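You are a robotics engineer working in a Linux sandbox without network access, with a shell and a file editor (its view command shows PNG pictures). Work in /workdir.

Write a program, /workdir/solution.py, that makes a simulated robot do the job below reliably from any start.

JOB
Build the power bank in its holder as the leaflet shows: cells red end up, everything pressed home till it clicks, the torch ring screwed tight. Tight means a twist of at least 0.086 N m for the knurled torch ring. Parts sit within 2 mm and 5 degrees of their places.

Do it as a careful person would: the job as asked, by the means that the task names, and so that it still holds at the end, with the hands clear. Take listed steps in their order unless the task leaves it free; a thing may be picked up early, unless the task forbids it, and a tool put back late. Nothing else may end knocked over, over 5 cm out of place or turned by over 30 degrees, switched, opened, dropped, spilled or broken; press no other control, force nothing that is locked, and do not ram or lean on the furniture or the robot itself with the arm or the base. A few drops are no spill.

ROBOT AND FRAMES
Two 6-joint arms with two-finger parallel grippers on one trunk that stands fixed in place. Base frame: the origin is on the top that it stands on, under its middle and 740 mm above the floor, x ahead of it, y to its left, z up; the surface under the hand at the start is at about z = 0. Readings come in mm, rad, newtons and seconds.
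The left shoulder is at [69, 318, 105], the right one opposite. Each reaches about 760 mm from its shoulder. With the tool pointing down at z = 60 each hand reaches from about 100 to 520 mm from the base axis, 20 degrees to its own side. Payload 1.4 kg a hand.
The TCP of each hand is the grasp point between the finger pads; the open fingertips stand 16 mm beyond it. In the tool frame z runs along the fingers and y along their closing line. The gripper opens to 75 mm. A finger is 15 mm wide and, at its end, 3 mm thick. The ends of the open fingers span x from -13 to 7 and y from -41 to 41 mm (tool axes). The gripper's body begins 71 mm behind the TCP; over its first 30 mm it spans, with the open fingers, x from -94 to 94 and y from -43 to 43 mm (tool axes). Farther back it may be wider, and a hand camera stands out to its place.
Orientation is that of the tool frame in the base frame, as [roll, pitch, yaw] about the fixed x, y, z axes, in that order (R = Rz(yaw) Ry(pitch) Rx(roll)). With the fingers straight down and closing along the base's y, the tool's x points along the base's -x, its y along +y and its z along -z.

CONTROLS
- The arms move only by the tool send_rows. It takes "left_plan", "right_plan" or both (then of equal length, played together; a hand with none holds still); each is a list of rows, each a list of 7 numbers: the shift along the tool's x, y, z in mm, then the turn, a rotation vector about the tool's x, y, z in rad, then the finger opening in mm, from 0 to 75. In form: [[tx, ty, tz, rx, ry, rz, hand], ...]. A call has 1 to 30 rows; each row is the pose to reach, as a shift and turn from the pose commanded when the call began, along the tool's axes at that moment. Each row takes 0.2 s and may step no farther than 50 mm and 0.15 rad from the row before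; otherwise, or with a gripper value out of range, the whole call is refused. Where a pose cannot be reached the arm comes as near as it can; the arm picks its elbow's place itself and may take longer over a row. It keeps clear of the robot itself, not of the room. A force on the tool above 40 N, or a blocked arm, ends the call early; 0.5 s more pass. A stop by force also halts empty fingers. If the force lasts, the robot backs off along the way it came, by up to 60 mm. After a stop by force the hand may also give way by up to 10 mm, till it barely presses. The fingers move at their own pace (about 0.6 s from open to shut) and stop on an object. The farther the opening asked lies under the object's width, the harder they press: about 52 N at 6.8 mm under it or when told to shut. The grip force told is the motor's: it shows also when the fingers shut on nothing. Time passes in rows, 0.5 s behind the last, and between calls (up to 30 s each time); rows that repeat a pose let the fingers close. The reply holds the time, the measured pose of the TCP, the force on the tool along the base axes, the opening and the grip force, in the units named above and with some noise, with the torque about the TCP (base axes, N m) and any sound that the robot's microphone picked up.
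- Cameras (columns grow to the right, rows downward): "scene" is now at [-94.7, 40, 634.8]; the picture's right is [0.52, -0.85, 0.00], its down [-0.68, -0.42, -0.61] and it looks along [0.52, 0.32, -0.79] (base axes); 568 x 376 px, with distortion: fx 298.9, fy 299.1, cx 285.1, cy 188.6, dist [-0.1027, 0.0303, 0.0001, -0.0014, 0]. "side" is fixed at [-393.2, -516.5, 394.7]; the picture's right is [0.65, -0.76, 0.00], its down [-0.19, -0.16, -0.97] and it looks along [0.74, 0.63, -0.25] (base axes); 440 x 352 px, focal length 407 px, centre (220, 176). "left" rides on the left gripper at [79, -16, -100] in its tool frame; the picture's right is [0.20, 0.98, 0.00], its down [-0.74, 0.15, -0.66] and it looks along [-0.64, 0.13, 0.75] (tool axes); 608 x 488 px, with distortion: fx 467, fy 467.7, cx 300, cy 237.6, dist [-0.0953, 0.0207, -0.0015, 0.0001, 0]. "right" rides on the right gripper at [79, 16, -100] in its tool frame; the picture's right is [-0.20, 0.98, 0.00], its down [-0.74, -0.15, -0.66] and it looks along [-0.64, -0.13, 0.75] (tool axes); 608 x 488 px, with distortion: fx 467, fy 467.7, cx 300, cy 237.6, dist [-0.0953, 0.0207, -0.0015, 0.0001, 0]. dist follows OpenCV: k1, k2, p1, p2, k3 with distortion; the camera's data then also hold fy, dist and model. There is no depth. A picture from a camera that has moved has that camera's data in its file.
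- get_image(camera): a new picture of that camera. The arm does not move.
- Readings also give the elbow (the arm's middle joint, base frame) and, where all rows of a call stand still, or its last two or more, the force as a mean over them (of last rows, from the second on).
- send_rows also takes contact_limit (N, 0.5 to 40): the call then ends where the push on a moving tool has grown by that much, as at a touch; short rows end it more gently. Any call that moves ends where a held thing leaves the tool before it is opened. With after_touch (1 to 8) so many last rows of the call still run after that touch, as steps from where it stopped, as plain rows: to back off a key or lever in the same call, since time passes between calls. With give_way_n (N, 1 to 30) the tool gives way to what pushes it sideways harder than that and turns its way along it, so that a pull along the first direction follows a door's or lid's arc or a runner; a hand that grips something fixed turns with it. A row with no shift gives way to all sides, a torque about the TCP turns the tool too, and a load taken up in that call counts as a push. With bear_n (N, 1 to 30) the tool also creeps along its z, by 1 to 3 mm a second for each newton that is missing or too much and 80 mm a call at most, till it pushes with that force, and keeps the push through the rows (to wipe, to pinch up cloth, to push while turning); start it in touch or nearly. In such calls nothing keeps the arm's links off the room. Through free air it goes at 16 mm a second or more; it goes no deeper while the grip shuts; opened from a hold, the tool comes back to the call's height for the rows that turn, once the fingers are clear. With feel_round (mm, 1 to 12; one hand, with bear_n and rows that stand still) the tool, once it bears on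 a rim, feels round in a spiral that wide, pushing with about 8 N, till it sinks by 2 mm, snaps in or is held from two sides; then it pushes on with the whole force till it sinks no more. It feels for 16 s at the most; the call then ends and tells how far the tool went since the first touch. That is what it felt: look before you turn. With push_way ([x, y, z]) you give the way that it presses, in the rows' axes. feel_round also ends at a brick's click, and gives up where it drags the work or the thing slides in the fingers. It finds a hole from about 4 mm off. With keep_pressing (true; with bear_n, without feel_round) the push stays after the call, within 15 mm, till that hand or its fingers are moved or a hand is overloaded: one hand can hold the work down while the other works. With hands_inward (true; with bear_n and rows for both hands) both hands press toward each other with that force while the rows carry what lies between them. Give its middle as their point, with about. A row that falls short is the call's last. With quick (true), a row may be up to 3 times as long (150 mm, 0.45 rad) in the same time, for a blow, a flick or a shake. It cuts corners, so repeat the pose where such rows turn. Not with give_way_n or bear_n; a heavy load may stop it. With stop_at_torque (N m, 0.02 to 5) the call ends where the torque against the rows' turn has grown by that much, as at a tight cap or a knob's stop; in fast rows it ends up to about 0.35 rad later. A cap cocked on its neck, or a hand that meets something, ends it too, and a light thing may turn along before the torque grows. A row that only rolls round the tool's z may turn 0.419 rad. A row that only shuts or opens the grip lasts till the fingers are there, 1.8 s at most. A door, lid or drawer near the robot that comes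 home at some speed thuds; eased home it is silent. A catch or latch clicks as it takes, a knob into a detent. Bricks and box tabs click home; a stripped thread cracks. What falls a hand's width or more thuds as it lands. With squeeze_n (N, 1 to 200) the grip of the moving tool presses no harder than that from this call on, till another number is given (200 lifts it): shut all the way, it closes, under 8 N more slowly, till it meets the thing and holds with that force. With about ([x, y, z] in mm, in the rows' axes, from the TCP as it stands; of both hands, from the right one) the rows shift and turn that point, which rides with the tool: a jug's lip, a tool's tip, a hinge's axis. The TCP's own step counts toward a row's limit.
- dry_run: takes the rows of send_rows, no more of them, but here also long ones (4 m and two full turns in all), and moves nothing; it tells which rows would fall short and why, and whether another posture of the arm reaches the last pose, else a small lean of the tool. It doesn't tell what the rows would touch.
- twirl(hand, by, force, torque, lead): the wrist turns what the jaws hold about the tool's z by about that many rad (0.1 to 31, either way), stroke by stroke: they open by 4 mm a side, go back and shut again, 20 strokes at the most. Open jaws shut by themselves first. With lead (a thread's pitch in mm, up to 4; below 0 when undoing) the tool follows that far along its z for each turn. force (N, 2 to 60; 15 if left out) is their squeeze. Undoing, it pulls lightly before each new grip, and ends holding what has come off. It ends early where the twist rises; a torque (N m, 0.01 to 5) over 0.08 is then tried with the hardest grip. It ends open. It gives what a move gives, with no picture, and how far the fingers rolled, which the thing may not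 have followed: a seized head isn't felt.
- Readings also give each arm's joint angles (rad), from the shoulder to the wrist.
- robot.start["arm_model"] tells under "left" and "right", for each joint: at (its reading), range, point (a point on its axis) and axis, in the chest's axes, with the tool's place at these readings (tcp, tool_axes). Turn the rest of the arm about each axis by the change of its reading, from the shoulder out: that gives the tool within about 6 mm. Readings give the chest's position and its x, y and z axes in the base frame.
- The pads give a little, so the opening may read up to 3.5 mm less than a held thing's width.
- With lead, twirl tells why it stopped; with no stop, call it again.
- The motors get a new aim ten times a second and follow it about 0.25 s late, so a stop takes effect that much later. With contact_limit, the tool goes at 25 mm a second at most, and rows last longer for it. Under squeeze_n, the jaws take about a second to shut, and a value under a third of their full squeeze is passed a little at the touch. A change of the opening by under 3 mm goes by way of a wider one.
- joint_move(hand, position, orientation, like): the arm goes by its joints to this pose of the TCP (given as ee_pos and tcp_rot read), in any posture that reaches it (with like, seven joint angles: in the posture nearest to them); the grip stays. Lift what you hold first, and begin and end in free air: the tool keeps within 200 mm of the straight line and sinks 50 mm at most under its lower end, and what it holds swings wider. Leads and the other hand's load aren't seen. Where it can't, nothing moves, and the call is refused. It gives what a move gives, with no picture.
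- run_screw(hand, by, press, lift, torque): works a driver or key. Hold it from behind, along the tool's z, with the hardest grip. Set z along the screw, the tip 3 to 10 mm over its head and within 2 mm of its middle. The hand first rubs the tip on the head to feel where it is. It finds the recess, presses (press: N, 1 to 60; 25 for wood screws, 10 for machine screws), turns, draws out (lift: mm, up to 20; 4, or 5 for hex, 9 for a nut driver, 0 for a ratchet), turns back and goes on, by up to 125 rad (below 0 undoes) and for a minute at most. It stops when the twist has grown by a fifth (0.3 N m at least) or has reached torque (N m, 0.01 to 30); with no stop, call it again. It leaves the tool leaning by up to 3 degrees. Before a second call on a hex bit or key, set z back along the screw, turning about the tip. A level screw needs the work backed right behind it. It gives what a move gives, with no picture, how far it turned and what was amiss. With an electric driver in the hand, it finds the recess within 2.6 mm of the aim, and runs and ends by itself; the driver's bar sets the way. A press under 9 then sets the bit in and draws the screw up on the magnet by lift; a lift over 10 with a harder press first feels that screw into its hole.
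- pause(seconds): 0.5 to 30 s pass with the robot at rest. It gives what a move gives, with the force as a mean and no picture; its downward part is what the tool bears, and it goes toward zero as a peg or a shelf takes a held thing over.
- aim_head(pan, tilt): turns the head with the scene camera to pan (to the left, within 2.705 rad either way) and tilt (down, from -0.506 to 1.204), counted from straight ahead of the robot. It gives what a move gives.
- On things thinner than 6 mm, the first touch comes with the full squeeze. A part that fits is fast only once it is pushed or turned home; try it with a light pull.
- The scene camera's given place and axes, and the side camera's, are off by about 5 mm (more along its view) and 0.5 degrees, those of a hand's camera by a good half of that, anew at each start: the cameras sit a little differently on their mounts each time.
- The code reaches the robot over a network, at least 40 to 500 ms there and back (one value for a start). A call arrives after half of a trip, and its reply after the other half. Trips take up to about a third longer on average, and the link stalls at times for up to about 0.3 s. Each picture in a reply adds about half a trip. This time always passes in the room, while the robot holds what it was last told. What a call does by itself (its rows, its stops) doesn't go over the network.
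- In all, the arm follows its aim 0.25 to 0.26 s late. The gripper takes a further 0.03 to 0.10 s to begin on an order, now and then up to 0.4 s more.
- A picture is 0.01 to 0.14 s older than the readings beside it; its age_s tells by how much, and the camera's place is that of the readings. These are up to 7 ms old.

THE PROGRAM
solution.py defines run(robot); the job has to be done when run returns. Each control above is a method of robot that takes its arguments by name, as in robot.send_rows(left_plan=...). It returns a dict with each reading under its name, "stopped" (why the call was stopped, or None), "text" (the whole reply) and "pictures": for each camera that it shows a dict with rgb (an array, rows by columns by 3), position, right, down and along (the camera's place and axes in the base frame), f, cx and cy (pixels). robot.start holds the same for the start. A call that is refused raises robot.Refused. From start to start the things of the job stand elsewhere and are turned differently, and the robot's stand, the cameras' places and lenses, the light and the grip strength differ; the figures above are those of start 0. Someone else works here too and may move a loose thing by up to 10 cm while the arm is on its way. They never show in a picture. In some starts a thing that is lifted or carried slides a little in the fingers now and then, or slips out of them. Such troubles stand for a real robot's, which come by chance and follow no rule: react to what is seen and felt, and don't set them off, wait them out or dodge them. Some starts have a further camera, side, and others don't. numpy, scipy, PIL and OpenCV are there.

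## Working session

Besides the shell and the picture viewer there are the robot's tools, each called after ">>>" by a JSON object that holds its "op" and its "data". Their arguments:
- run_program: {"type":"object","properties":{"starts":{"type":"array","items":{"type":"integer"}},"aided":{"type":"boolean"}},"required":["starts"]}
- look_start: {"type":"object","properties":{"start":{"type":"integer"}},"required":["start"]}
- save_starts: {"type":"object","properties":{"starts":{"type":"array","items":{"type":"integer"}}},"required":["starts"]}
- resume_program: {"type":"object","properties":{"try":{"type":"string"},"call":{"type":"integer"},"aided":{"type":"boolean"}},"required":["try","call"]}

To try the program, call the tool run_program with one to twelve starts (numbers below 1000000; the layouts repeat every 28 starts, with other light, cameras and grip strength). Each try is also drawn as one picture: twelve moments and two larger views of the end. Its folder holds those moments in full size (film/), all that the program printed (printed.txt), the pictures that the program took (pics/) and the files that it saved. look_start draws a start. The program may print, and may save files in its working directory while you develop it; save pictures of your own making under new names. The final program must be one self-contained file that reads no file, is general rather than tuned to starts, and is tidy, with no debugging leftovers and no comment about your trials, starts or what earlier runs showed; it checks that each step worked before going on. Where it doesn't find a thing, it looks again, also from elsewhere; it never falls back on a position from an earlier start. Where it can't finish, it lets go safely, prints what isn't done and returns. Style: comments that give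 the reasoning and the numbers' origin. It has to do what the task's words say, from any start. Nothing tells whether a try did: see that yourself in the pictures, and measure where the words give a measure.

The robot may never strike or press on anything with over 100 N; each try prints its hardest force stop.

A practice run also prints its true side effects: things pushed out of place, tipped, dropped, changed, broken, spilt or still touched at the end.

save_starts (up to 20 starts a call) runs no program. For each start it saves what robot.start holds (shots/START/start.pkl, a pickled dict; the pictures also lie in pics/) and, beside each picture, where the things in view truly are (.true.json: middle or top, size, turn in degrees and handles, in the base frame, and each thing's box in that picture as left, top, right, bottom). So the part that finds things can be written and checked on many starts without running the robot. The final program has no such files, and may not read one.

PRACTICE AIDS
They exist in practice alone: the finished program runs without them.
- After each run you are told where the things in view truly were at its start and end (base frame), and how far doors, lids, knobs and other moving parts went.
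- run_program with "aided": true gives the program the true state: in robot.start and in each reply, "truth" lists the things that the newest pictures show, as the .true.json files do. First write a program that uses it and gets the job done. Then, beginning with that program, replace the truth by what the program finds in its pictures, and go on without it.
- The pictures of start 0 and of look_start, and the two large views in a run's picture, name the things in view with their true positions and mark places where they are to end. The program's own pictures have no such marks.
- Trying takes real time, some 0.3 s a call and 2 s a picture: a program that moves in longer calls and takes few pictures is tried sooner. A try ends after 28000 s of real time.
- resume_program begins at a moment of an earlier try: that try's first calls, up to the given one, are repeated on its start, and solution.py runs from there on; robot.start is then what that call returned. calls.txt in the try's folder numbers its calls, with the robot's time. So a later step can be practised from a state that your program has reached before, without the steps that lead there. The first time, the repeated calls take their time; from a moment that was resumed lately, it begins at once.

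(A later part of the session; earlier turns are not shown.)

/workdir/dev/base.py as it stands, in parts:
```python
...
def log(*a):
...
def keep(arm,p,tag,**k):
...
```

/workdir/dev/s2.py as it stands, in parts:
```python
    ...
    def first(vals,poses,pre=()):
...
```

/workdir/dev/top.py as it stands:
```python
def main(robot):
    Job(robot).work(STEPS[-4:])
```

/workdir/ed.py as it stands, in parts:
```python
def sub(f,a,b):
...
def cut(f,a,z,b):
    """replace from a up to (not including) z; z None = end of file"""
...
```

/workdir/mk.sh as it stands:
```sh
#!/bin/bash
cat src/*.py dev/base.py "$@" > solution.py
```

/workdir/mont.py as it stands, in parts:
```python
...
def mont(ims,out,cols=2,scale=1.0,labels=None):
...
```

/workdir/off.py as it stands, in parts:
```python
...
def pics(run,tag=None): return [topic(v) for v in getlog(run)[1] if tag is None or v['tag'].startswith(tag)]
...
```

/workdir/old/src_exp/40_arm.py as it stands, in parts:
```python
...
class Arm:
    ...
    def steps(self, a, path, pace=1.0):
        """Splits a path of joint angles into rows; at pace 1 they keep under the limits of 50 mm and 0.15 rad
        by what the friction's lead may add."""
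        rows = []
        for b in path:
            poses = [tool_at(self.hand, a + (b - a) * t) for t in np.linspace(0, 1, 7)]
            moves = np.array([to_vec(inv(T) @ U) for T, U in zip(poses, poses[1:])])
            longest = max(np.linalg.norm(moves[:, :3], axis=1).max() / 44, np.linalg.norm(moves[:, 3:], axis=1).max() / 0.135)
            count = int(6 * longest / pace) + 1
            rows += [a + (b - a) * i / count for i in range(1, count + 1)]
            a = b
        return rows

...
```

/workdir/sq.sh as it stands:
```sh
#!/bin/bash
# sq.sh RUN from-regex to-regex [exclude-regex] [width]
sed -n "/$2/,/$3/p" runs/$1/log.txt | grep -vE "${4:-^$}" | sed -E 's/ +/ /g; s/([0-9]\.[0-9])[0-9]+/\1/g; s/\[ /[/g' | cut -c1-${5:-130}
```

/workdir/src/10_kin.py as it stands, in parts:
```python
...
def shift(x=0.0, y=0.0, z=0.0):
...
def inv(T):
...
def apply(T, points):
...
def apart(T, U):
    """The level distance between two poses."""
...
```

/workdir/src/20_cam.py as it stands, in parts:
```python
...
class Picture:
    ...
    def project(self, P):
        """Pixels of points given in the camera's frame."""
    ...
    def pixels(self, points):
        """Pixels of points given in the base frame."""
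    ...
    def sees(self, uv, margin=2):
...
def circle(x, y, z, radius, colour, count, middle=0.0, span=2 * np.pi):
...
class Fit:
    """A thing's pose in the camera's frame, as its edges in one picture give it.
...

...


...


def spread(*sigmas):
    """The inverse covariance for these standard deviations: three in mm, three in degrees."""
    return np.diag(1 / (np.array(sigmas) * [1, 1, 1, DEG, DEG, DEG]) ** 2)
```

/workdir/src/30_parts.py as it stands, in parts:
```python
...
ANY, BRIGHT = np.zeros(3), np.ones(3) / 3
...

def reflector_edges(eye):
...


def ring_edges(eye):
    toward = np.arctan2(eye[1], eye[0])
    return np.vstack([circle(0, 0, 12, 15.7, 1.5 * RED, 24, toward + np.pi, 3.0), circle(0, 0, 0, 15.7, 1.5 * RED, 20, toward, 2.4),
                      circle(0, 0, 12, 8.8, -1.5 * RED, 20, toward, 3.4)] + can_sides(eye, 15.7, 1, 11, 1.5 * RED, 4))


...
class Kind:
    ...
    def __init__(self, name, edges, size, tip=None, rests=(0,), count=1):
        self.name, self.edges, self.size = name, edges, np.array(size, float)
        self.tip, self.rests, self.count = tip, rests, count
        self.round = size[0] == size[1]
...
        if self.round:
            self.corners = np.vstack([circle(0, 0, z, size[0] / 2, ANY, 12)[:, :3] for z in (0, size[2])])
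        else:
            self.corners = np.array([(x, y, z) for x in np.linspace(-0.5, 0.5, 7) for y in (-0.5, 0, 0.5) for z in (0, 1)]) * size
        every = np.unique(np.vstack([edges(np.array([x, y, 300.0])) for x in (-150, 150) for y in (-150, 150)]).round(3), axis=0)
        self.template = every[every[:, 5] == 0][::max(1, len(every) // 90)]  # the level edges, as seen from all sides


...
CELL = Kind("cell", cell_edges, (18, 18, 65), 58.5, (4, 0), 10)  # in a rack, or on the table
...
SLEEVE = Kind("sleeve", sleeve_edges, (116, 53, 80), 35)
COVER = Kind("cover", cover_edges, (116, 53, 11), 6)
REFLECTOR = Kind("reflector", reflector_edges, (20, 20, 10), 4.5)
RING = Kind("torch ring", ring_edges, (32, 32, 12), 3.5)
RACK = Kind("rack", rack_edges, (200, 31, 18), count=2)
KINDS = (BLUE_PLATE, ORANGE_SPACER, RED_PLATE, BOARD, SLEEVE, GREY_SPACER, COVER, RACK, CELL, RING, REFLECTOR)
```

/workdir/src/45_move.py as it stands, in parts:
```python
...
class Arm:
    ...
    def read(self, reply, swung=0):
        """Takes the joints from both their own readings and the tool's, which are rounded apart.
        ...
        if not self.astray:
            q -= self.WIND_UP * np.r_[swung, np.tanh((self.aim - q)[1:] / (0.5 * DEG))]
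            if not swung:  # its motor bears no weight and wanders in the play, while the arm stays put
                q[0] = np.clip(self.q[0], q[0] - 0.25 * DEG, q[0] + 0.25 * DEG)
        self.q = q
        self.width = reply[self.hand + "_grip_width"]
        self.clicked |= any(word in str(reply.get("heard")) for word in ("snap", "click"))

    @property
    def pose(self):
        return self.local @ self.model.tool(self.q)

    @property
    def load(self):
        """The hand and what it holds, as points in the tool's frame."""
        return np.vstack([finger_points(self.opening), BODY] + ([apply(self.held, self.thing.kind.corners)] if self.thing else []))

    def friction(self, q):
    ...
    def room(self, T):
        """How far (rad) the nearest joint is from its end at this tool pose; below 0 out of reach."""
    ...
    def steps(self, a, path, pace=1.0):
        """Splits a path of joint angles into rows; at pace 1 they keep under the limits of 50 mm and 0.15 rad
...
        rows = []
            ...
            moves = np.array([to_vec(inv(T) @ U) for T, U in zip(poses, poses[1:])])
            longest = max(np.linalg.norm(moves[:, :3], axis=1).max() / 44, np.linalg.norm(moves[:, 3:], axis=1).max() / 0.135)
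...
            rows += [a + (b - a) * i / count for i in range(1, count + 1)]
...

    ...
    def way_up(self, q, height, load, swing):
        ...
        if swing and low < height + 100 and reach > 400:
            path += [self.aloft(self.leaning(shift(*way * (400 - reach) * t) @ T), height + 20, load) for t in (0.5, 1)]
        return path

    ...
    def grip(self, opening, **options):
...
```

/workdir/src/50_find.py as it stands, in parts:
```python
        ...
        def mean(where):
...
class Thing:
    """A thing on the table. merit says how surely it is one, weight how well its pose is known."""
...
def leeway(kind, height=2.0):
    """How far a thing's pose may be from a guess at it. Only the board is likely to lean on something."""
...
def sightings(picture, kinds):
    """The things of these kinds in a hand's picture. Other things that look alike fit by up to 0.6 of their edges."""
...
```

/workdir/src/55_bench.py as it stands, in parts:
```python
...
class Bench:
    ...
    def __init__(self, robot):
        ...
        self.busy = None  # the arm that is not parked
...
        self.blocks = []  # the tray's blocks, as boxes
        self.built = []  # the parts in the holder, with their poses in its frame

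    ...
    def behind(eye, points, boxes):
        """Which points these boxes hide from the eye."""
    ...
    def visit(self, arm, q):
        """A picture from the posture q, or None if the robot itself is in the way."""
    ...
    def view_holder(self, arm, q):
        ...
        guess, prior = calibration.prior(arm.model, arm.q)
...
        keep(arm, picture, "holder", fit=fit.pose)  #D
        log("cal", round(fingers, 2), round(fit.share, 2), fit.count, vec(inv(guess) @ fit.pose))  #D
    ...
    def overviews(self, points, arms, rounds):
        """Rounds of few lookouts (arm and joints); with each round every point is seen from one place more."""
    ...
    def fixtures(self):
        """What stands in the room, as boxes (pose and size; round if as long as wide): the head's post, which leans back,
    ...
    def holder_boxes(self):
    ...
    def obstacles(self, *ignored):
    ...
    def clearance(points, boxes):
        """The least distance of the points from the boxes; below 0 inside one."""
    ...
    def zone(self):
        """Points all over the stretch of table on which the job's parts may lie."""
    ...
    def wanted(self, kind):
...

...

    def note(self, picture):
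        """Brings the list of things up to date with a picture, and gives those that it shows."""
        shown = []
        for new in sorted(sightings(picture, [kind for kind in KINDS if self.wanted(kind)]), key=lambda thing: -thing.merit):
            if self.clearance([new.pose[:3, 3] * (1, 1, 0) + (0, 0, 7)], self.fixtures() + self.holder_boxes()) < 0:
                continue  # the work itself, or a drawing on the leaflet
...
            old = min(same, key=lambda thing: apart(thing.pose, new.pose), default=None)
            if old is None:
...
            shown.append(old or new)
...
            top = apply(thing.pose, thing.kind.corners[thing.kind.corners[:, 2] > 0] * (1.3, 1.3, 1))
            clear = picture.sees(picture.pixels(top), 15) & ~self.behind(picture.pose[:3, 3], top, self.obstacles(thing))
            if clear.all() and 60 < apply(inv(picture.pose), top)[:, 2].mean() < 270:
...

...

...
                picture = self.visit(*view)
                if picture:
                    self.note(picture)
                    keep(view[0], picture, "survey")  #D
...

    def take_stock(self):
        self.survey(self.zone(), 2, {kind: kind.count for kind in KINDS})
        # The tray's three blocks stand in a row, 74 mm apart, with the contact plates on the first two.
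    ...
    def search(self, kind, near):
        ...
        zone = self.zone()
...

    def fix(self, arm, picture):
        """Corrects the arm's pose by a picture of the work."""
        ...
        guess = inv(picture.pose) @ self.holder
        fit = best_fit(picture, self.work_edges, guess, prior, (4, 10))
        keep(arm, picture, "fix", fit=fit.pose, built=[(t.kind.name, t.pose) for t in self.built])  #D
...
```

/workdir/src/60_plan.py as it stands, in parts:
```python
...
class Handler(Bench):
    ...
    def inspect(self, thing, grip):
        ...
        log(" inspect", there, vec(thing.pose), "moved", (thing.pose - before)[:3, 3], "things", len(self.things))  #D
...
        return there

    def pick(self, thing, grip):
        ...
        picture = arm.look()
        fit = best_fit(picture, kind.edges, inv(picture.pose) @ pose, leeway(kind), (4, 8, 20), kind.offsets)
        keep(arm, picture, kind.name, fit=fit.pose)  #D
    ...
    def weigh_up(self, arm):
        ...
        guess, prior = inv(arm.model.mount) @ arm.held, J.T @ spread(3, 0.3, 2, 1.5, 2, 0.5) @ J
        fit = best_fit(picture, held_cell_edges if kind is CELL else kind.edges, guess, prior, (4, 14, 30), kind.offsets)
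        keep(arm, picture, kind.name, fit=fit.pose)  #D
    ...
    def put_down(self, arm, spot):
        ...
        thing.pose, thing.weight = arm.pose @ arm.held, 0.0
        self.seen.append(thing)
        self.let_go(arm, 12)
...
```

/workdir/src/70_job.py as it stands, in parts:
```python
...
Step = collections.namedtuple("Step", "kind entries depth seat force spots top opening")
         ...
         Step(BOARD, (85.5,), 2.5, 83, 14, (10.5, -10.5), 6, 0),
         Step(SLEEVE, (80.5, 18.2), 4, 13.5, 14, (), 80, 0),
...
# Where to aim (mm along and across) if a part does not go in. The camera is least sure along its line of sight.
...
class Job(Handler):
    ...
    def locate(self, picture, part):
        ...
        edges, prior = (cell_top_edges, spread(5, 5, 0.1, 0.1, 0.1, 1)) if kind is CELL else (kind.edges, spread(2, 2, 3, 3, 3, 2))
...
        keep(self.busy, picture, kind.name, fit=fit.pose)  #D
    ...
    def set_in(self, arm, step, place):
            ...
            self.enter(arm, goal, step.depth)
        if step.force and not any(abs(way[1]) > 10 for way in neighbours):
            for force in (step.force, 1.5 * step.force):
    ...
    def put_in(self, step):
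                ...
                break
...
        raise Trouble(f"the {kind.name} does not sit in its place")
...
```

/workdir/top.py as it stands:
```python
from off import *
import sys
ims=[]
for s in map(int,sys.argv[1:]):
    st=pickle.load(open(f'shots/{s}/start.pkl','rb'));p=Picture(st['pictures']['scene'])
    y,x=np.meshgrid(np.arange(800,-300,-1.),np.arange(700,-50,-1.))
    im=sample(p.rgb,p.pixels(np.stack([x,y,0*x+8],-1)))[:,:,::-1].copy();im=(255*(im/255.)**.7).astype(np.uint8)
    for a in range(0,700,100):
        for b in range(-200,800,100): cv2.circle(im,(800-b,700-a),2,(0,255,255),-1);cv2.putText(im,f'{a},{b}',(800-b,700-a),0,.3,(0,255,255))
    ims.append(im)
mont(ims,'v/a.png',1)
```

```bash
cd /workdir && cat ed.py && python3 - <<'E'
from ed import *
sub('20','''def spread(*sigmas):''','''def best_fit(picture, shape, guess, prior, reaches, offsets=((0, 0, 0),)):
    """The best of the fits that begin with each of these reaches, at each of these offsets from the guess."""
    return max((Fit(picture, shape, guess, prior, [reach] + [less for less in (20, 14, 8, 5, 3, 2) if less < reach], guess @ shift(*offset))
                for offset in offsets for reach in reaches), key=lambda fit: fit.count)


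def around(step, count=1):
    """Level offsets on a square grid, the nearest first."""
    return sorted(itertools.product(np.arange(-count, count + 1) * step, repeat=2), key=np.linalg.norm)


def spread(*sigmas):''')
cut('30','def reflector_edges','def ring_edges','''def reflector_edges(eye):
    """Both sides of the rim; the rest mirrors the room. From afar the rim is bright, and the lens blurs it to some 3 pixels.
    Near by it may mirror the dark hand."""
    half, colour = max(0.7, np.linalg.norm(eye) / 330), 4 * BRIGHT * (np.linalg.norm(eye) > 190)
    return np.vstack([circle(0, 0, 10, 9.32 + half, colour, 32), circle(0, 0, 10, 9.32 - half, -colour, 32)])


''')
sub('30','''        self.round = size[0] == size[1]
''','''        self.round = size[0] == size[1]
        self.offsets = around(1.4, edges is reflector_edges)  # where fits begin: the two sides of a thin rim look alike
''')
sub('45','''            longest = max(np.linalg.norm(moves[:, :3], axis=1).max() / 44, np.linalg.norm(moves[:, 3:], axis=1).max() / 0.135)
            count = int(6 * longest / pace) + 1''','''            longest = max(np.linalg.norm(moves[:, :3], axis=1).max() / 44, np.linalg.norm(moves[:, 3:], axis=1).max() / 0.135)
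            count = int(max(6 * longest, abs(b - a)[1:3].max() / 0.135) / pace) + 1''')
sub('45','''        by what the friction's lead may add."""''','''        by what the friction's lead may add. Nor do the shoulder and the elbow turn faster than that."""''')
sub('45','''@ T), height, load) for t in (0.5, 1)]''','''@ T), height + 20, load) for t in (0.5, 1)]''')
sub('55','''        self.things = []  # the loose parts and the racks
''','''        self.seen = []  # what was taken for a loose part or a rack
''')
sub('55','''    @property
    def stack(self):''','''    @property
    def things(self):
        return [thing for kind in KINDS for thing in self.known(kind)]

    @property
    def stack(self):''')
sub('55','''        offsets = np.arange(-32, 33, 8) if first else (-8, 0, 8)
        fit = max((Fit(picture, holder_edges, guess, prior / 4, (14, 8, 5, 3, 2), guess @ shift(x, y))
                   for x in offsets for y in offsets), key=lambda fit: fit.count)
''','''        fit = best_fit(picture, holder_edges, guess, prior / 4, (14,), around(8, 4 if first else 1))
''')
cut('55','    def known(self, kind):','    def take_stock','''    def known(self, kind, least=0.0):
        """The surest things of a kind, as many as the job still has."""
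        found = sorted((thing for thing in self.seen if thing.kind is kind and thing.merit > least), key=lambda thing: -thing.merit)
        return found if kind is CELL and self.wanted(kind) else found[:self.wanted(kind)]

    def note(self, picture):
        """Brings the list of things up to date with a picture, and gives those that it shows."""
        shown = []
        for new in sorted(sightings(picture, [kind for kind in KINDS if self.wanted(kind)]), key=lambda thing: -thing.merit):
            if self.clearance([new.pose[:3, 3] * (1, 1, 0) + (0, 0, 7)], self.fixtures() + self.holder_boxes()) < 0:
                continue  # the work itself, or a drawing on the leaflet
            same = [thing for thing in self.seen if thing.kind is new.kind and apart(thing.pose, new.pose) < 16 + new.kind.size[0] / 6]
            old = min(same, key=lambda thing: apart(thing.pose, new.pose), default=None)
            if old is None:
                self.seen.append(new)
            elif old not in shown:
                old.merit = max(old.merit, new.merit)
                if new.weight > 0.5 * old.weight:
                    old.pose, old.weight = new.pose, new.weight
            shown.append(old or new)
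        for thing in [thing for thing in self.seen if thing not in shown and thing.kind is not RACK]:
            top = apply(thing.pose, thing.kind.corners[thing.kind.corners[:, 2] > 0] * (1.3, 1.3, 1))
            clear = picture.sees(picture.pixels(top), 15) & ~self.behind(picture.pose[:3, 3], top, self.obstacles(thing))
            if clear.all() and 60 < apply(inv(picture.pose), top)[:, 2].mean() < 270:
                self.seen.remove(thing)  # it would be in plain view, so it is gone
        return shown

    def survey(self, points, rounds, counts):
        """Looks over these points of the table, round by round, till so many things of each kind are known.
        Within a round only sure ones count: the best false sightings reach a merit of 0.8."""
        def enough(least):
            return all(len(self.known(kind, least)) >= count for kind, count in counts.items())

        for views in self.overviews(points, self.arms, rounds) if len(points) and not enough(0) else ():
            for view in itertools.takewhile(lambda view: not enough(0.8), views):
                picture = self.visit(*view)
                if picture:
                    self.note(picture)
                    keep(view[0], picture, "survey")  #D
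            log(" surveyed", [len(self.known(kind)) for kind in counts])  #D
            if enough(0):
                break

''')
sub('55','''2, lambda: all(len(self.known(kind)) >= kind.count for kind in KINDS))''','''2, {kind: kind.count for kind in KINDS})''')
cut('55','        for points, rounds in ((zone[','    def fix(','''        self.survey(zone[np.linalg.norm((zone - near[:3, 3])[:, :2], axis=1) < 125], 2, {kind: 1})
        self.survey(zone, 3, {kind: 1})

''')
sub('55','''max((Fit(picture, self.work_edges, guess, prior, reaches) for reaches in ((4, 3, 2), (10, 6, 4, 3, 2))), key=lambda fit: fit.count)''','''best_fit(picture, self.work_edges, guess, prior, (4, 10))''')
sub('60','''        if not there and thing in self.things:
            self.things.remove(thing)''','''        if not there and thing in self.seen:
            self.seen.remove(thing)''')
sub('60','''max((Fit(picture, kind.edges, inv(picture.pose) @ pose, leeway(kind), reaches) for reaches in ((8, 5, 3, 2), (20, 12, 6, 3, 2))),
                  key=lambda fit: fit.count)''','''best_fit(picture, kind.edges, inv(picture.pose) @ pose, leeway(kind), (4, 8, 20), kind.offsets)''')
sub('60','''        self.things.remove(thing)
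        arm.follow''','''        self.seen.remove(thing)
        arm.follow''')
sub('60','''max((Fit(picture, held_cell_edges if kind is CELL else kind.edges, guess, prior, reaches)
                   for reaches in ((4, 3, 2), (14, 8, 5, 3, 2), (30, 20, 14, 8, 5, 3, 2))), key=lambda fit: fit.count)''','''best_fit(picture, held_cell_edges if kind is CELL else kind.edges, guess, prior, (4, 14, 30), kind.offsets)''')
s=open('src/60_plan.py').read().replace('self.things.append','self.seen.append');open('src/60_plan.py','w').write(s)
sub('70','''        fit = max((Fit(picture, edges, guess, prior, reaches, guess @ shift(z=z))
                   for z, reaches in ((0, (5, 3, 2)), (0, (14, 8, 5, 3, 2)), (5, (14, 8, 5, 3, 2)))), key=lambda fit: fit.count)''','''        fit = best_fit(picture, edges, guess, prior, (5, 14), ((0, 0, 0), (0, 0, 5)))''')
sub('70','''            self.things.append(Thing(kind, self.holder @ seen))
            self.pick(self.things[-1], grip._replace(yaw=0))''','''            self.seen.append(Thing(kind, self.holder @ seen))
            self.pick(self.seen[-1], grip._replace(yaw=0))''')
sub('70','''Step(SLEEVE, (80.5, 18.2), 4, 13, 14''','''Step(SLEEVE, (80.5, 18.2), 4, 13.5, 14''')
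sub('70','''         Step(COVER, (91,), 4, 87, 12, (0, 0), 18, 20),
         Step(REFLECTOR, (105,), 4, 95, 10, (0, 0), 10, 0),
         Step(RING, (105,), 4, 98, 0, (), 12, 0))''','''         Step(COVER, (92,), 4, 88, 16, (0, 0), 18, 20),
         Step(REFLECTOR, (106,), 4, 98, 0, (0, 0), 10, 10),
         Step(RING, (106,), 4, 98, 0, (), 12, 0))''')
sub('70','''if step.force and kind is not REFLECTOR and not any''','''if step.force and not any''')
E
./mk.sh dev/top.py; python3 -c "import solution"; python3 - <<'E'
import re
t=open('/workdir/dump.txt').read()
print(t[:1500])
E
```

```text
def sub(f,a,b):
    import glob
    f=glob.glob('/workdir/src/'+f+'*')[0] if f.isdigit() else f
    s=open(f).read();assert s.count(a)==1,(f,a,s.count(a));open(f,'w').write(s.replace(a,b))
def cut(f,a,z,b):
    """replace from a up to (not including) z; z None = end of file"""
    import glob
    f=glob.glob('/workdir/src/'+f+'*')[0] if f.isdigit() else f
    s=open(f).read();assert s.count(a)==1,(f,a,s.count(a));i=s.index(a);j=len(s) if z is None else s.index(z,i+1);open(f,'w').write(s[:i]+b+s[j:])
== 0 [189.6, 630.4, 112.2] [3.128, 0.002, -3.135] [398.7, -294.7, 120.8] [3.129, -0.019, 3.136] [0.55, 0.918] [-94.7  40.  634.8] (376, 568, 3) 298.9 (488, 608, 3) 467.0 True [0.2, 0.0, 104.9]
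    blue contact plate (378.0, 539.0, 13.0) [107.0, 44.0, 2.0] -83.0 0 [12.0, 14.0] {}
    grey cell spacer (184.0, 348.0, 5.0) [107.0, 44.0, 10.0] -113.0 0 [0.0, 10.0] {}
    orange cell spacer (156.0, 134.0, 8.0) [107.0, 44.0, 15.0] 58.0 0 [0.0, 15.0] {}
    power bank board (198.0, 473.0, 7.0) [98.0, 36.0, 14.0] 143.0 0 [0.0, 15.0] {}
    red contact plate (451.0, 546.0, 13.0) [100.0, 38.0, 2.0] -87.0 0 [12.0, 14.0] {}
    torch reflector (549.0, 168.0, 5.0) [20.0, 20.0, 10.0] 77.0 0 [0.0, 10.0] {}
    cells 10 [(160, -40, 33, 0), (261, 56, 37, 0), (261, 96, 37, 0), (261, 136, 37, 0), (266, 230, 33, 0), (362, 174, 37, 0), (373, 136, 37, 0), (385, 97, 37, 0), (396, 59, 37, 0), (404, 355, 33, 0)]
== 1 [398.6, 294.8, 116.7] [-3.131, -0.007, -3.137] [397.5, -294.6, 121.7] [3.131, -0.025, 3.141] [-0.134, 0.963] [-86.8  -9.9 631.4] (376, 568, 3) 255.2 (488, 608, 3) 467.0 True [-0.1, -0.0, 105.0]
    blue contact plate (361.0, 130.0, 13.0) [107.0, 44.0, 2.0] -88.0 0 [12.0, 14.0] {}
    grey cell spacer (158.0, 170.0, 5.0) [107.0, 44.0, 10.0] -150.0 0 [0.0, 10.0] {}
    orange cell spacer (419.0, -235.0, 8.0) [107.0, 44.0, 15.0] -94.0 0 [0.0, 15.0] {}
    power bank board (192.0, 29.0, 7.0) [98.0, 36.0, 14.0] -39.0 0 [0.0, 15.0] {}
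    red contact plate (435.0, 130.0, 13.0) [100.0, 38.0, 2.0
```

>>> {"op": "run_program", "data": {"starts": [0,3,8], "aided": true}}

```text
start 0: the program ran to its end; ended at 1374 s after 779 calls; force stops 0; side effects: none; picture: runs/026_start0/film.png
truly, at the start (base frame, mm): blue contact plate middle [378.0, 539.0, 13.0], turned -83.0 degrees; red contact plate middle [451.0, 546.0, 13.0], turned -87.0 degrees; torch reflector middle [549.0, 168.0, 5.0], turned 77.0 degrees; grey cell spacer middle [184.0, 348.0, 5.0], turned -113.0 degrees; lithium cell middle [266.0, 230.0, 33.0], turned 7.0 degrees; lithium cell middle [261.0, 136.0, 37.0], turned -43.0 degrees; lithium cell middle [261.0, 96.0, 37.0], turned 4.0 degrees; lithium cell middle [261.0, 56.0, 37.0], turned 51.0 degrees; lithium cell middle [160.0, -40.0, 33.0], turned -10.0 degrees; lithium cell middle [404.0, 355.0, 33.0], turned 62.0 degrees; lithium cell middle [362.0, 174.0, 37.0], turned 68.0 degrees; lithium cell middle [373.0, 136.0, 37.0], turned 115.0 degrees; lithium cell middle [385.0, 97.0, 37.0], turned 162.0 degrees; lithium cell middle [396.0, 59.0, 37.0], turned -151.0 degrees; orange cell spacer middle [156.0, 134.0, 8.0], turned 58.0 degrees; power bank board middle [198.0, 473.0, 7.0], turned 143.0 degrees
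truly, at the end (base frame, mm): blue contact plate middle [378.0, 539.0, 13.0], turned -83.0 degrees; red contact plate middle [451.0, 546.0, 13.0], turned -87.0 degrees; torch reflector middle [315.0, 330.0, 108.0], turned 72.0 degrees; grey cell spacer middle [184.0, 348.0, 5.0], turned -113.0 degrees; lithium cell middle [238.0, 242.0, 9.0], turned 66.0 degrees; lithium cell middle [261.0, 136.0, 37.0], turned -43.0 degrees; lithium cell middle [261.0, 96.0, 37.0], turned 4.0 degrees; lithium cell middle [261.0, 56.0, 37.0], turned 51.0 degrees; lithium cell middle [160.0, -40.0, 33.0], turned -10.0 degrees; lithium cell middle [404.0, 355.0, 33.0], turned 62.0 degrees; lithium cell middle [362.0, 174.0, 37.0], turned 68.0 degrees; lithium cell middle [373.0, 136.0, 37.0], turned 115.0 degrees; lithium cell middle [385.0, 97.0, 37.0], turned 162.0 degrees; lithium cell middle [396.0, 59.0, 37.0], turned -151.0 degrees; orange cell spacer middle [156.0, 134.0, 8.0], turned 58.0 degrees; power bank board middle [198.0, 473.0, 7.0], turned 143.0 degrees
^^^^^^^^^^^
  File "solution.py", line 1807, in work
    self.put_in(step)
    ~~~~~~~~~~~^^^^^^
  File "solution.py", line 1717, in put_in
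    grip = self.fetch(kind, goals)
  File "solution.py", line 1549, in fetch
    raise Trouble(f"no {kind.name} was found")
sol.Trouble: no reflector was found

start 3: the program ran to its end; ended at 567 s after 321 calls; force stops 0; side effects: none; picture: runs/026_start3/film.png
truly, at the start (base frame, mm): blue contact plate middle [361.0, 530.0, 13.0], turned -88.0 degrees; red contact plate middle [435.0, 530.0, 13.0], turned -92.0 degrees; torch reflector middle [509.0, 237.0, 5.0], turned -67.0 degrees; grey cell spacer middle [201.0, 658.0, 5.0], turned 93.0 degrees; lithium cell middle [245.0, 256.0, 37.0], turned -106.0 degrees; lithium cell middle [234.0, 217.0, 37.0], turned -59.0 degrees; lithium cell middle [223.0, 179.0, 37.0], turned -12.0 degrees; lithium cell middle [212.0, 141.0, 37.0], turned 35.0 degrees; lithium cell middle [189.0, 0.0, 33.0], turned -125.0 degrees; lithium cell middle [227.0, 347.0, 33.0], turned 68.0 degrees; lithium cell middle [367.0, 142.0, 33.0], turned 90.0 degrees; lithium cell middle [314.0, 92.0, 37.0], turned 94.0 degrees; lithium cell middle [311.0, 52.0, 37.0], turned 141.0 degrees; lithium cell middle [308.0, 12.0, 37.0], turned -172.0 degrees; orange cell spacer middle [430.0, 196.0, 8.0], turned -75.0 degrees; power bank board middle [169.0, 434.0, 7.0], turned -98.0 degrees
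truly, at the end (base frame, mm): blue contact plate middle [361.0, 530.0, 13.0], turned -88.0 degrees; red contact plate middle [435.0, 530.0, 13.0], turned -92.0 degrees; torch reflector middle [315.0, 330.0, 103.0], turned -68.0 degrees; grey cell spacer middle [201.0, 658.0, 5.0], turned 93.0 degrees; lithium cell middle [245.0, 256.0, 37.0], turned -106.0 degrees; lithium cell middle [234.0, 217.0, 37.0], turned -59.0 degrees; lithium cell middle [223.0, 179.0, 37.0], turned -12.0 degrees; lithium cell middle [212.0, 141.0, 37.0], turned 35.0 degrees; lithium cell middle [189.0, 0.0, 33.0], turned -125.0 degrees; lithium cell middle [227.0, 347.0, 33.0], turned 68.0 degrees; lithium cell middle [367.0, 142.0, 33.0], turned 90.0 degrees; lithium cell middle [314.0, 92.0, 37.0], turned 94.0 degrees; lithium cell middle [311.0, 52.0, 37.0], turned 141.0 degrees; lithium cell middle [308.0, 12.0, 37.0], turned -172.0 degrees; orange cell spacer middle [430.0, 196.0, 8.0], turned -75.0 degrees; power bank board middle [169.0, 434.0, 7.0], turned -98.0 degrees

start 8: the program ran to its end; ended at 147 s after 82 calls; force stops 0; side effects: none; picture: runs/026_start8/film.png
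truly, at the start (base frame, mm): blue contact plate middle [361.0, 530.0, 13.0], turned -88.0 degrees; red contact plate middle [435.0, 530.0, 13.0], turned -92.0 degrees; torch reflector middle [351.0, -10.0, 5.0], turned -121.0 degrees; grey cell spacer middle [187.0, 375.0, 5.0], turned -83.0 degrees; lithium cell middle [263.0, 234.0, 37.0], turned -88.0 degrees; lithium cell middle [265.0, 194.0, 37.0], turned -41.0 degrees; lithium cell middle [266.0, 154.0, 37.0], turned 6.0 degrees; lithium cell middle [194.0, 209.0, 33.0], turned 86.0 degrees; lithium cell middle [212.0, 14.0, 33.0], turned -96.0 degrees; lithium cell middle [399.0, 295.0, 33.0], turned -133.0 degrees; lithium cell middle [437.0, 221.0, 33.0], turned -150.0 degrees; lithium cell middle [328.0, 139.0, 37.0], turned 97.0 degrees; lithium cell middle [327.0, 99.0, 37.0], turned 144.0 degrees; lithium cell middle [431.0, -24.0, 33.0], turned 33.0 degrees; orange cell spacer middle [421.0, 121.0, 8.0], turned -120.0 degrees; power bank board middle [216.0, 515.0, 7.0], turned 58.0 degrees
truly, at the end (base frame, mm): blue contact plate middle [361.0, 530.0, 13.0], turned -88.0 degrees; red contact plate middle [435.0, 530.0, 13.0], turned -92.0 degrees; torch reflector middle [351.0, -10.0, 5.0], turned -121.0 degrees; grey cell spacer middle [187.0, 375.0, 5.0], turned -83.0 degrees; lithium cell middle [263.0, 234.0, 37.0], turned -88.0 degrees; lithium cell middle [265.0, 194.0, 37.0], turned -41.0 degrees; lithium cell middle [266.0, 154.0, 37.0], turned 6.0 degrees; lithium cell middle [194.0, 209.0, 33.0], turned 86.0 degrees; lithium cell middle [212.0, 14.0, 33.0], turned -96.0 degrees; lithium cell middle [399.0, 295.0, 33.0], turned -133.0 degrees; lithium cell middle [437.0, 221.0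, 33.0], turned -150.0 degrees; lithium cell middle [328.0, 139.0, 37.0], turned 97.0 degrees; lithium cell middle [327.0, 99.0, 37.0], turned 144.0 degrees; lithium cell middle [431.0, -24.0, 33.0], turned 33.0 degrees; orange cell spacer middle [421.0, 121.0, 8.0], turned -120.0 degrees; power bank board middle [216.0, 515.0, 7.0], turned 58.0 degrees
tch(kind, goals)
  File "solution.py", line 1556, in fetch
    self.make_way(thing, goals)
    ~~~~~~~~~~~~~^^^^^^^^^^^^^^
  File "solution.py", line 1541, in make_way
    raise Trouble(f"the {thing.kind.name} cannot be gripped where it lies")
sol.Trouble: the sleeve cannot be gripped where it lies
```

```bash
cd /workdir; ./sq.sh 026_start3 '=== reflector' 'XXXX' ' fix| lined|dry_run' 190 | head -70; grep -h "surveyed\|===" runs/026_start*/log.txt
```

```text
=== reflector t 240.1 call 157
 inspect True [532.4 242.0 -0.8 0.0 0.3 0. ] moved [-5.8 -0.4 0.1] things 19
 grip 1.7 left [0. 0. 5.1 0. -10. 0. ] 36.0 q [-7.2 50.9 -35.3 -20.1 -0.1 4.4]
 close 0.9 62 [1.1 -1.5 0.3 -0.0 -0.0 0. ]
 at [-1.6 0.6 0.3 0.4 -0.3 0.0]
 held 0.8 32 [0.2 0.1 0.3 0.7 0.0 0.1] 17.9
 held 0.8 33 [-0.2 0.0 0.1 0.3 0.3 0.0] 17.9
 held 0.8 34 [0.0 -0.0 -0.0 -0.1 -0.3 -0.0] 17.9
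 entered [-0.6 -0.6 -2.8 -0.5 0.7 0.1] False
 measure reflector 1.0 [1.1 0.2 -0.1 0.3 0.5 0. ] [([315.0, 331.0, 103.0], -66.0, 0)]
=== torch ring t 282.2 call 186
 inspect True [408.6 306.1 -2.6 -0.5 0.4 0.0] moved [-3.3 1.5 -1.2] things 18
 grip 3.7 left [0. 0. 2.8 0. 10. 0. ] 48.0 q [10.2 33.1 -0.3 -21.0 -9.6 46.6]
 close 0.8 62 [-2.0 -0.3 1.6 0.2 0.0 -0.0]
 at [-0.2 -0.5 -0.5 0.6 0.0 -0.1]
 held 0.9 53 [1.1 0.0 -0.1 0.4 0.4 -0.0] 31.5
 held 0.9 55 [-0.3 -0.1 0.9 0.0 -0.0 -0. ] 31.5
 held 0.9 53 [0. 0.0 0.2 0.2 -0.2 -0.0] 31.5
 entered [-0.5 -1.3 -1.6 0.9 0.3 0.2] False
 MISSED
 held 0.9 56 [0.1 0.1 -0.1 0.1 -0.3 -0.0] 31.5
 tilted 0.8 1.5
 held 0.9 57 [-0.0 0. 0.0 0.1 0.0 -0.0] 31.5
 tilted 0.3 -1.4
 held 1.0 58 [-0. -0.0 0.0 -0.0 -0.0 0.0] 31.5
 entered [0.9 -0.3 -1.0 -0.0 -0.4 0.1] False
 MISSED
 held 0.9 55 [0.0 -0.0 0.0 -0.1 -0.3 0.0] 31.5
 entered [1.2 -0.4 -0.8 0.0 -0.4 -0.1] False
 MISSED
 held 1.0 58 [0.0 0.0 -0.0 0.1 -0.2 -0.0] 31.5
 entered [-1.4 -0.1 -1.4 0.6 0.3 0.1] False
 MISSED
 held 0.9 55 [-0.0 -0.0 0.0 -0.2 0.0 0.0] 31.5
 entered [0.1 0. -4.2 0.0 -0.2 0.0] False
 ring 0.8 [0.1 -0.1 5.5 -0.3 0.6 0.0]
 turned [-1.1 0.3 4.5 0.0 0.3 0.2] short [-0.0 -0.0 -0.1 -0.1 -0.0 -0.1] [0.0, -0.0, 0.0] 32.1 7.2 False call 255
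 turned [-1.2 0.1 3.5 -0.2 0.1 -84.8] short [-0.0 0.0 -0.3 0.0 0.1 -0.0] [0.0, -0.0, 0.0] 32.1 7.0 False call 256
 ring 0.8 [0.1 -0.2 5.0 -0.3 -0.1 -0. ]
 turned [-0. 0.5 3.3 0.0 0.4 0.3] short [-0.1 -0.4 0.1 -0.1 -0.0 -0.2] [0.0, 0.0, 0.0] 32.5 5.2 False call 264
 turned [-0.5 -2.3 1.0 -0.4 -0.2 -84.9] short [0.1 -0.0 -0.6 0.6 0.5 -0.2] [-0.0, -0.0, 0.0] 31.7 5.0 False call 265
 ring 0.8 [0.0 -0.1 4.3 -0.4 -0.3 0. ]
 turned [-1.7 0.8 3.8 0.5 0.4 0.2] short [0.0 -0.0 -0.0 -0.3 -0.5 -0.3] [-0.0, -0.0, 0.0] 32.1 7.1 False call 274
 turned [-1.4 1.1 3. -0.1 0.2 -84.5] short [-0.1 -0.0 -0.1 -0.1 -0.0 -0.3] [-0.0, -0.1, -0.0] 32.1 6.8 False call 275
 ring 0.8 [0.0 -0.2 3.7 -0.3 -0.5 -0. ]
 turned [-1.0 1.0 3.4 0.5 0.3 0.1] short [0.1 -0.1 0.1 -0.3 -0.5 -0.2] [-0.0, 0.0, -0.0] 32.1 5.8 False call 284
 turned [-1.2 1.1 1.7 -0.2 0.3 -84.3] short [-0.2 -0.1 -0.1 -0.0 0.0 -0.4] [0.0, -0.1, -0.0] 31.9 5.0 False call 285
 ring 0.9 [-0.0 -0.0 2.8 -0.3 -0.3 -0. ]
 turned [-0.7 0.2 1.7 0.1 0.3 0.2] short [0.0 -0.1 -0.0 -0.1 -0.2 -0.2] [0.0, 0.0, 0.0] 31.7 6.2 False call 293
 turned [-1.2 0.1 0.6 -0.3 0.2 -84.9] short [-0.0 -0.0 -0.2 0.0 0.1 0.0] [0.0, 0.0, 0.0] 31.3 5.8 False call 294
 ring 0.8 [0.0 -0.0 2.1 -0.1 -0.5 -0. ]
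 turned [-1.0 -0.0 1.3 0.0 0.5 0.0] short [0.0 -0.3 0.2 -0.4 -0.0 -0.1] [0.0, -0.0, 0.0] 32.6 4.5 False call 301
 turned [-1.1 0. 0.1 -0.0 0.0 -84.7] short [0.0 0.1 -0.4 0.2 0.0 -0.3 ] [0.0, 0.0, 0.0] 32.6 6.0 False call 302
 ring 0.8 [0. -0.0 1.3 -0.1 -0.5 0. ]
 turned [0.8 0.4 0.2 -0. 0.1 0.6] short [-0.1 -0.3 0.2 -0.0 0. -0.5] [-0.0, 0.0, 0.1] 31.0 11.9 False call 309
 turned [-0.5 -2.5 -2.8 -0.8 -0.4 -83.6] short [-0.0 -0.2 -0.3 0.5 0.8 -1.2] [0.0, -0.1, 0.1] 32.3 11.2 False call 310
 ring 0.8 [-0. -0.1 1.0 -0.4 -0.3 0. ]
 turned [1.1 0.6 -1.9 0.3 0.0 1.4] short [-0.1 -0.3 -0.2 0.4 -0.3 -1.3] [0.0, 0.0, 0.2] 31.6 19.0 False call 317
 turned [-0.4 0.6 -2.9 -0.2 -0.1 -83.2] short [-0.3 -0.1 -0.5 0.7 0.2 -1.4 ] [0.1, -0.0, 0.2] 31.7 18.2 False call 318
end 321 calls 613 s, cpu 55
 surveyed [1, 1, 1, 1, 1, 1, 1, 2, 10, 1, 1]
=== sleeve t 106.2 call 64
 surveyed [1]
=== cover t 190.8 call 110
=== reflector t 237.6 call 139
 surveyed [0]
 surveyed [0]
 surveyed [0]
 surveyed [0]
 surveyed [0]
 surveyed [0]
 surveyed [0]
 surveyed [0]
 surveyed [0]
 surveyed [0]
 surveyed [0]
 surveyed [0]
 surveyed [0]
 surveyed [0]
 surveyed [0]
 surveyed [1, 1, 1, 1, 1, 1, 1, 2, 10, 1, 1]
=== sleeve t 142.6 call 97
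=== cover t 200.6 call 131
=== reflector t 240.1 call 157
=== torch ring t 282.2 call 186
 surveyed [1, 1, 1, 1, 1, 1, 1, 2, 10, 1, 1]
=== sleeve t 113.2 call 77
```

```bash
cd /workdir && ./sq.sh 026_start0 '=== sleeve' 'XXXX' ' fix| lined|dry_run' 150 | head -62
```

```text
=== sleeve t 106.2 call 64
 inspect False [500.0 43.9 -1.5 -0.7 0.5 77.4] moved [0. 0. 0.] things 21
 surveyed [1]
 inspect True [560.3 -11.8 1.6 -1.5 0.6 83.1] moved [-0.5 2.5 2.1] things 21
 grip 7.0 left [0. -7.1 35.4 -17.9 9.9 -1.5] 75.0 q [-25.0 54.2 -42.5 -32.6 -6.4 111.3]
 close 1.0 53 [-1.6 0.3 0.7 -0.1 -0.2 -0.2]
 at [-1.0 1.6 5.9 -0.3 0.4 -0.1]
 held 1.0 15 [-0.1 0.7 1.8 1.6 -0.3 0.1] 52.7
 held 0.0 0 [0. 0. 0. 0. 0. 0.] 53.3
 held 0.0 0 [0. 0. 0. 0. 0. 0.] 53.3
 entered [-0.5 1.7 -4.2 0.8 0.4 0.0] False
 held 0.0 0 [0. 0. 0. 0. 0. 0.] 52.6
 tilted 3.0 -23.5
 held 0.0 0 [0. 0. 0. 0. 0. 0.] 52.6
 tilted 2.9 -23.5
 held 0.0 0 [0. 0. 0. 0. 0. 0.] 52.6
 tilted 2.8 -23.1
 # 105 send_rows {'heard': 'snap'}
 entered [-4.3 0.4 17.7 1.4 3.3 -0. ] True
 pushed 14 [-4.8 0.2 22.3 0.5 3.4 -0.0] True
 measure sleeve 0.8 [-0.9 0.0 -0.4 0.3 1.1 0.1] []
=== cover t 190.8 call 110
 inspect True [502.3 401.8 3.0 -1.6 0.6 18.4] moved [-4.3 3.8 -0.3] things 20
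 grip 2.0 left [0. 0. 6.6 0. -10. 0. ] 69.0 q [14.7 44.4 -25.3 -27.6 -2.2 7.3]
 close 0.9 108 [1.3 2.2 -3.8 1.5 -1.3 -0.5]
 at [0.5 -0.3 0.7 0.1 0.0 0.1 ]
 held 0.9 99 [0.2 -0.0 -0.0 -0.0 -0. 0.1 ] 52.0
 held 0.9 98 [-0.2 -0.0 0.2 -0.2 0.1 0.0] 52.0
 held 0.9 102 [0.1 0.0 -0.1 0.0 -0.1 0.0] 52.0
 entered [-0.0 -0.5 -2.8 0.6 -0.0 0.2] False
 # 135 send_rows {'heard': 'snap'}
 pushed 16 [-0.2 -1.4 0.4 0.3 -0.0 0.1 ] True
 measure cover 0.9 [-0.4 0.0 -0.0 -0.6 0.3 -0.0] []
=== reflector t 237.6 call 139
 inspect True [550.9 165.7 0.2 0.2 -0.3 -0. ] moved [-1.7 -0.5 3.0] things 19
 grip 4.1 left [0. 0. 3.8 0. 10. 0. ] 36.0 q [-5.8 56.3 -41.8 -15.1 -11.3 99.3]
 close 0.8 56 [0.4 0. 1.2 -0.7 -0.2 0.0]
 at [0.3 -0.3 1.6 0.0 0.1 0.1]
 held 0.7 29 [-1.1 0.3 -0.0 -0.0 0.7 0.0] 17.8
 held 0.9 33 [-0.2 -0.3 0.9 0.0 -1.0 0.0] 17.8
 held 0.8 29 [-0.2 -0.1 0.7 0.0 -0.1 0.0] 17.8
 tilted 1.4 -5.6
 held 0.8 31 [-0.0 -0.0 0.1 -0.3 0.0 0.0] 17.8
 entered [-1.3 0.1 1.3 0.6 1.2 0.3] False
 MISSED
 held 0.8 30 [-0.1 -0.0 0.2 -0.1 0.2 0.0] 17.8
 entered [-0.6 -0.0 1.6 0.2 -0.2 0.4] False
 MISSED
 held 0.8 30 [-0.0 -0.0 0.1 -0.0 -0.1 0.0] 17.8
 entered [0.8 -0.3 1.8 0.0 -0.0 0.3] False
 MISSED
 held 0.8 30 [-0.0 -0.0 -0.0 -0.2 0.1 0.0] 17.8
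 entered [-1.9 0.2 1.5 0.0 0.0 0.0] False
 MISSED
 held 0.8 29 [-0.0 0.0 0.0 0.0 -0.1 -0.0] 17.8
 entered [-1.0 1.3 1.9 0.4 0.3 0.2] False
 MISSED
 held 0.8 31 [0.0 -0. -0.0 0.0 -0.0 -0.0] 17.8
 entered [-0.8 -1.5 1.7 0.4 0.5 0.1] False
 MISSED
 held 0.8 30 [-0.0 -0.0 0.0 -0.0 0.0 0.0] 17.8
 entered [1.9 -0.1 1.8 0.2 -0.0 0. ] False
```

```bash
cd /workdir && ./sq.sh 026_start0 '=== reflector' 'XXXX' ' fix| lined|dry_run|held|MISSED' 250 | sed -n 14,26p; python3 show.py 026_start0 "#78-104" 420 p 3
```

```text
 entered [-3.1 0.5 1.8 0.6 -0.1 -0.4] False
TROUBLE the reflector does not go in [('work', 1807), ('put_in', 1720), ('set_in', 1703), ('enter', 1642)]
 inspect True [234. 307.9 -1.1 -0.1 0.0 -0. ] moved [-4.1 -1.4 -2.0] things 19
 grip 1.5 left [0. 0. 4.5 0. 0. 0. ] 36.0 q [17.8 -15.5 52.3 -36.3 -1.5 75.3]
 close 0.6 39 [3.7 0.4 -4.5 0.0 0.4 9.8]
 at [0.2 -1.9 -0.9 -0.0 0.0 -0.2]
 entered [-0.2 0.2 -2.6 0.3 0.1 0.3] False
 measure reflector 0.4 [-4.2 0.6 8.9 3.7 -10.0 -0.0] [([315.0, 330.0, 108.0], 72.0, 31)]
TROUBLE the reflector does not sit in its place [('work', 1807), ('put_in', 1741)]
 surveyed [0]
 surveyed [0]
 surveyed [0]
 surveyed [0]
```

View /workdir/v/a.png

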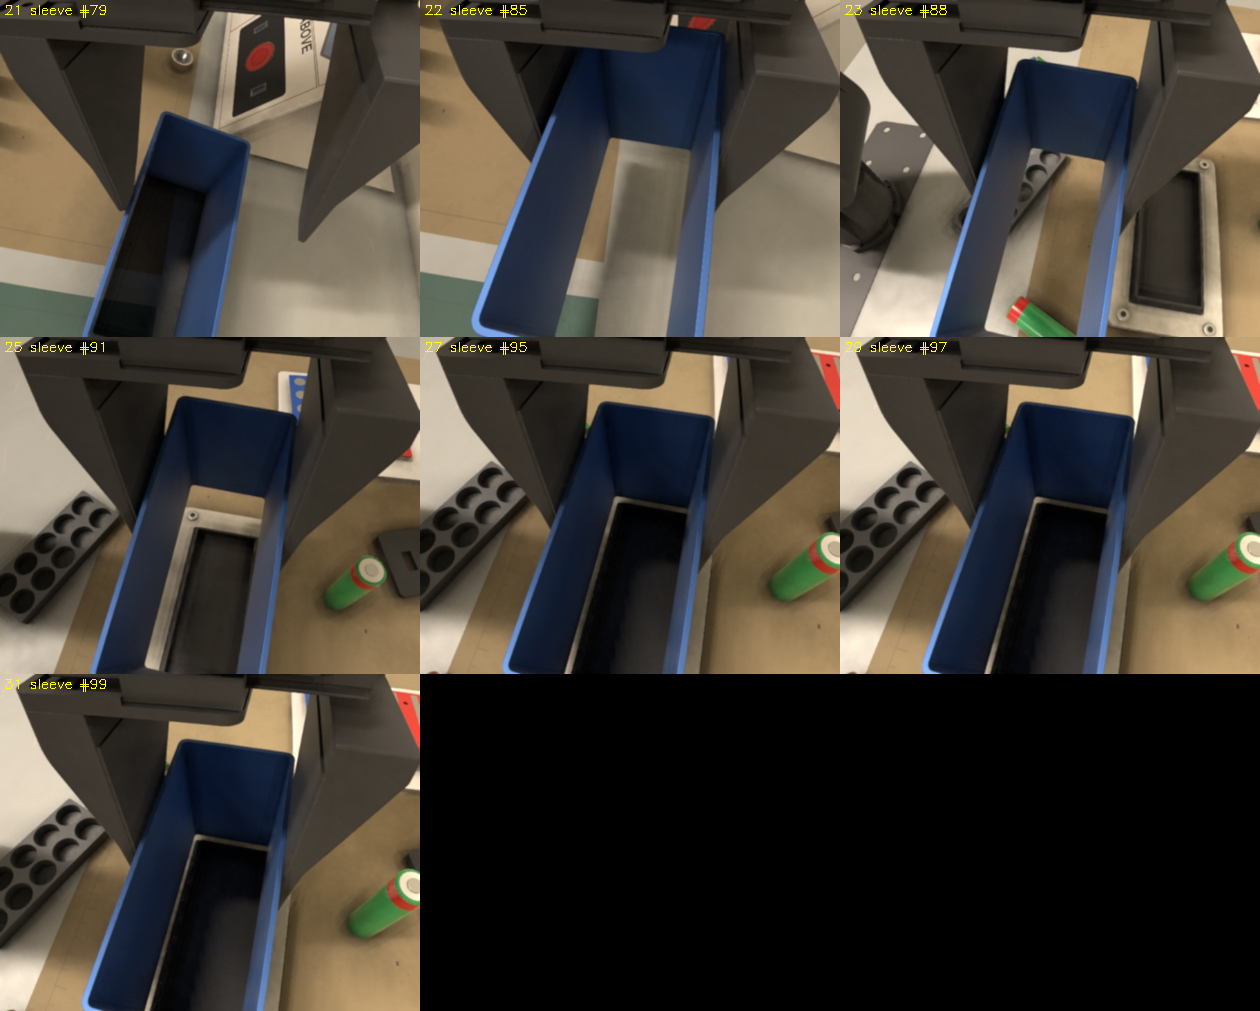

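```bash
cd /workdir && cat > t18.py <<'E'
from off import *
import sys
ims=[];lab=[];K={k.name:k for k in KINDS}
P=pics(sys.argv[1],sys.argv[2]);print([p.v['n'] for p in P])
for i in eval(sys.argv[3]):
    p=P[i];v=p.v;k=K[v['tag']]
    uv=p.project(apply(v['fit'],[(0,0,k.size[2]-8)]))[0].astype(int);h=int(467*(k.size[0]/2+15)/np.linalg.norm(v['fit'][:3,3]))
    im=np.pad(p.rgb,((h,h),(h,h),(0,0)))[uv[1]:uv[1]+2*h,uv[0]:uv[0]+2*h,::-1]
    sc=320/(2*h);im=cv2.resize(im,(320,320),interpolation=cv2.INTER_CUBIC);im=np.uint8(255*(im/255)**0.7)
    for u in p.project(apply(v['fit'],k.edges(inv(v['fit'])[:3,3])[:,:3])): cv2.circle(im,tuple(np.rint(((u-uv+h+.5)*sc-.5)*16).astype(int).tolist()),16,(255,0,255),-1,cv2.LINE_AA,4)
    ims.append(im[::-1,::-1].copy());lab.append(f"#{v['n']} w{v['width']}")
mont(ims,'v/a.png',4,1,lab)
E
python3 t18.py 026_start0 reflector "[1,2,3,4,6,-5,-3,-2]"; grep -A14 "grip 1.5" runs/026_start0/log.txt | cut -c1-150
```

```text
[143, 147, 152, 155, 158, 160, 170, 178, 185, 192, 198, 206, 215, 225, 232, 236, 241, 244, 247, 253]
 grip 1.5 left [0.  0.  4.5 0.  0.  0. ] 36.0 q [ 17.83 -15.54  52.33 -36.38  -1.5   75.32]
 close 0.61 39 [ 3.79  0.42 -4.55  0.07  0.48  9.81]
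 lined 0 [-0.9  -0.06 -0.23]
 at [ 0.28 -1.91 -0.94 -0.06  0.03 -0.23]
 held 0.78 31 [-0.19  0.53  1.7  -0.42  1.79  0.01] 18.3
 held 0.56 23 [-1.98  0.45  0.62 -1.19  3.2  -0.  ] 18.3
 fix 0.9 83 [-0.27  0.33 -0.18  0.19  0.25  0.02] sd [0.25 0.09 0.16]
 held 0.57 24 [-0.84  0.25 -0.77  0.63 -0.06  0.02] 18.3
 fix 0.97 84 [ 0.12 -0.8  -0.07 -0.07  0.01 -0.09] sd [0.2  0.08 0.13]
 lined 1 [ 0.08 -0.09 -0.41]
 entered [-0.2   0.29 -2.66  0.36  0.1   0.34] False
 fix 0.84 142 [-0.67 -0.24 -0.31  0.13  0.33  0.11] sd [0.13 0.07 0.12]
 measure reflector 0.41 [ -4.27   0.6    8.95   3.77 -10.01  -0.05] [([315.0, 330.0, 108.0], 72.0, 31)]
TROUBLE the reflector does not sit in its place [('work', 1807), ('put_in', 1741)]
 surveyed [0]
```

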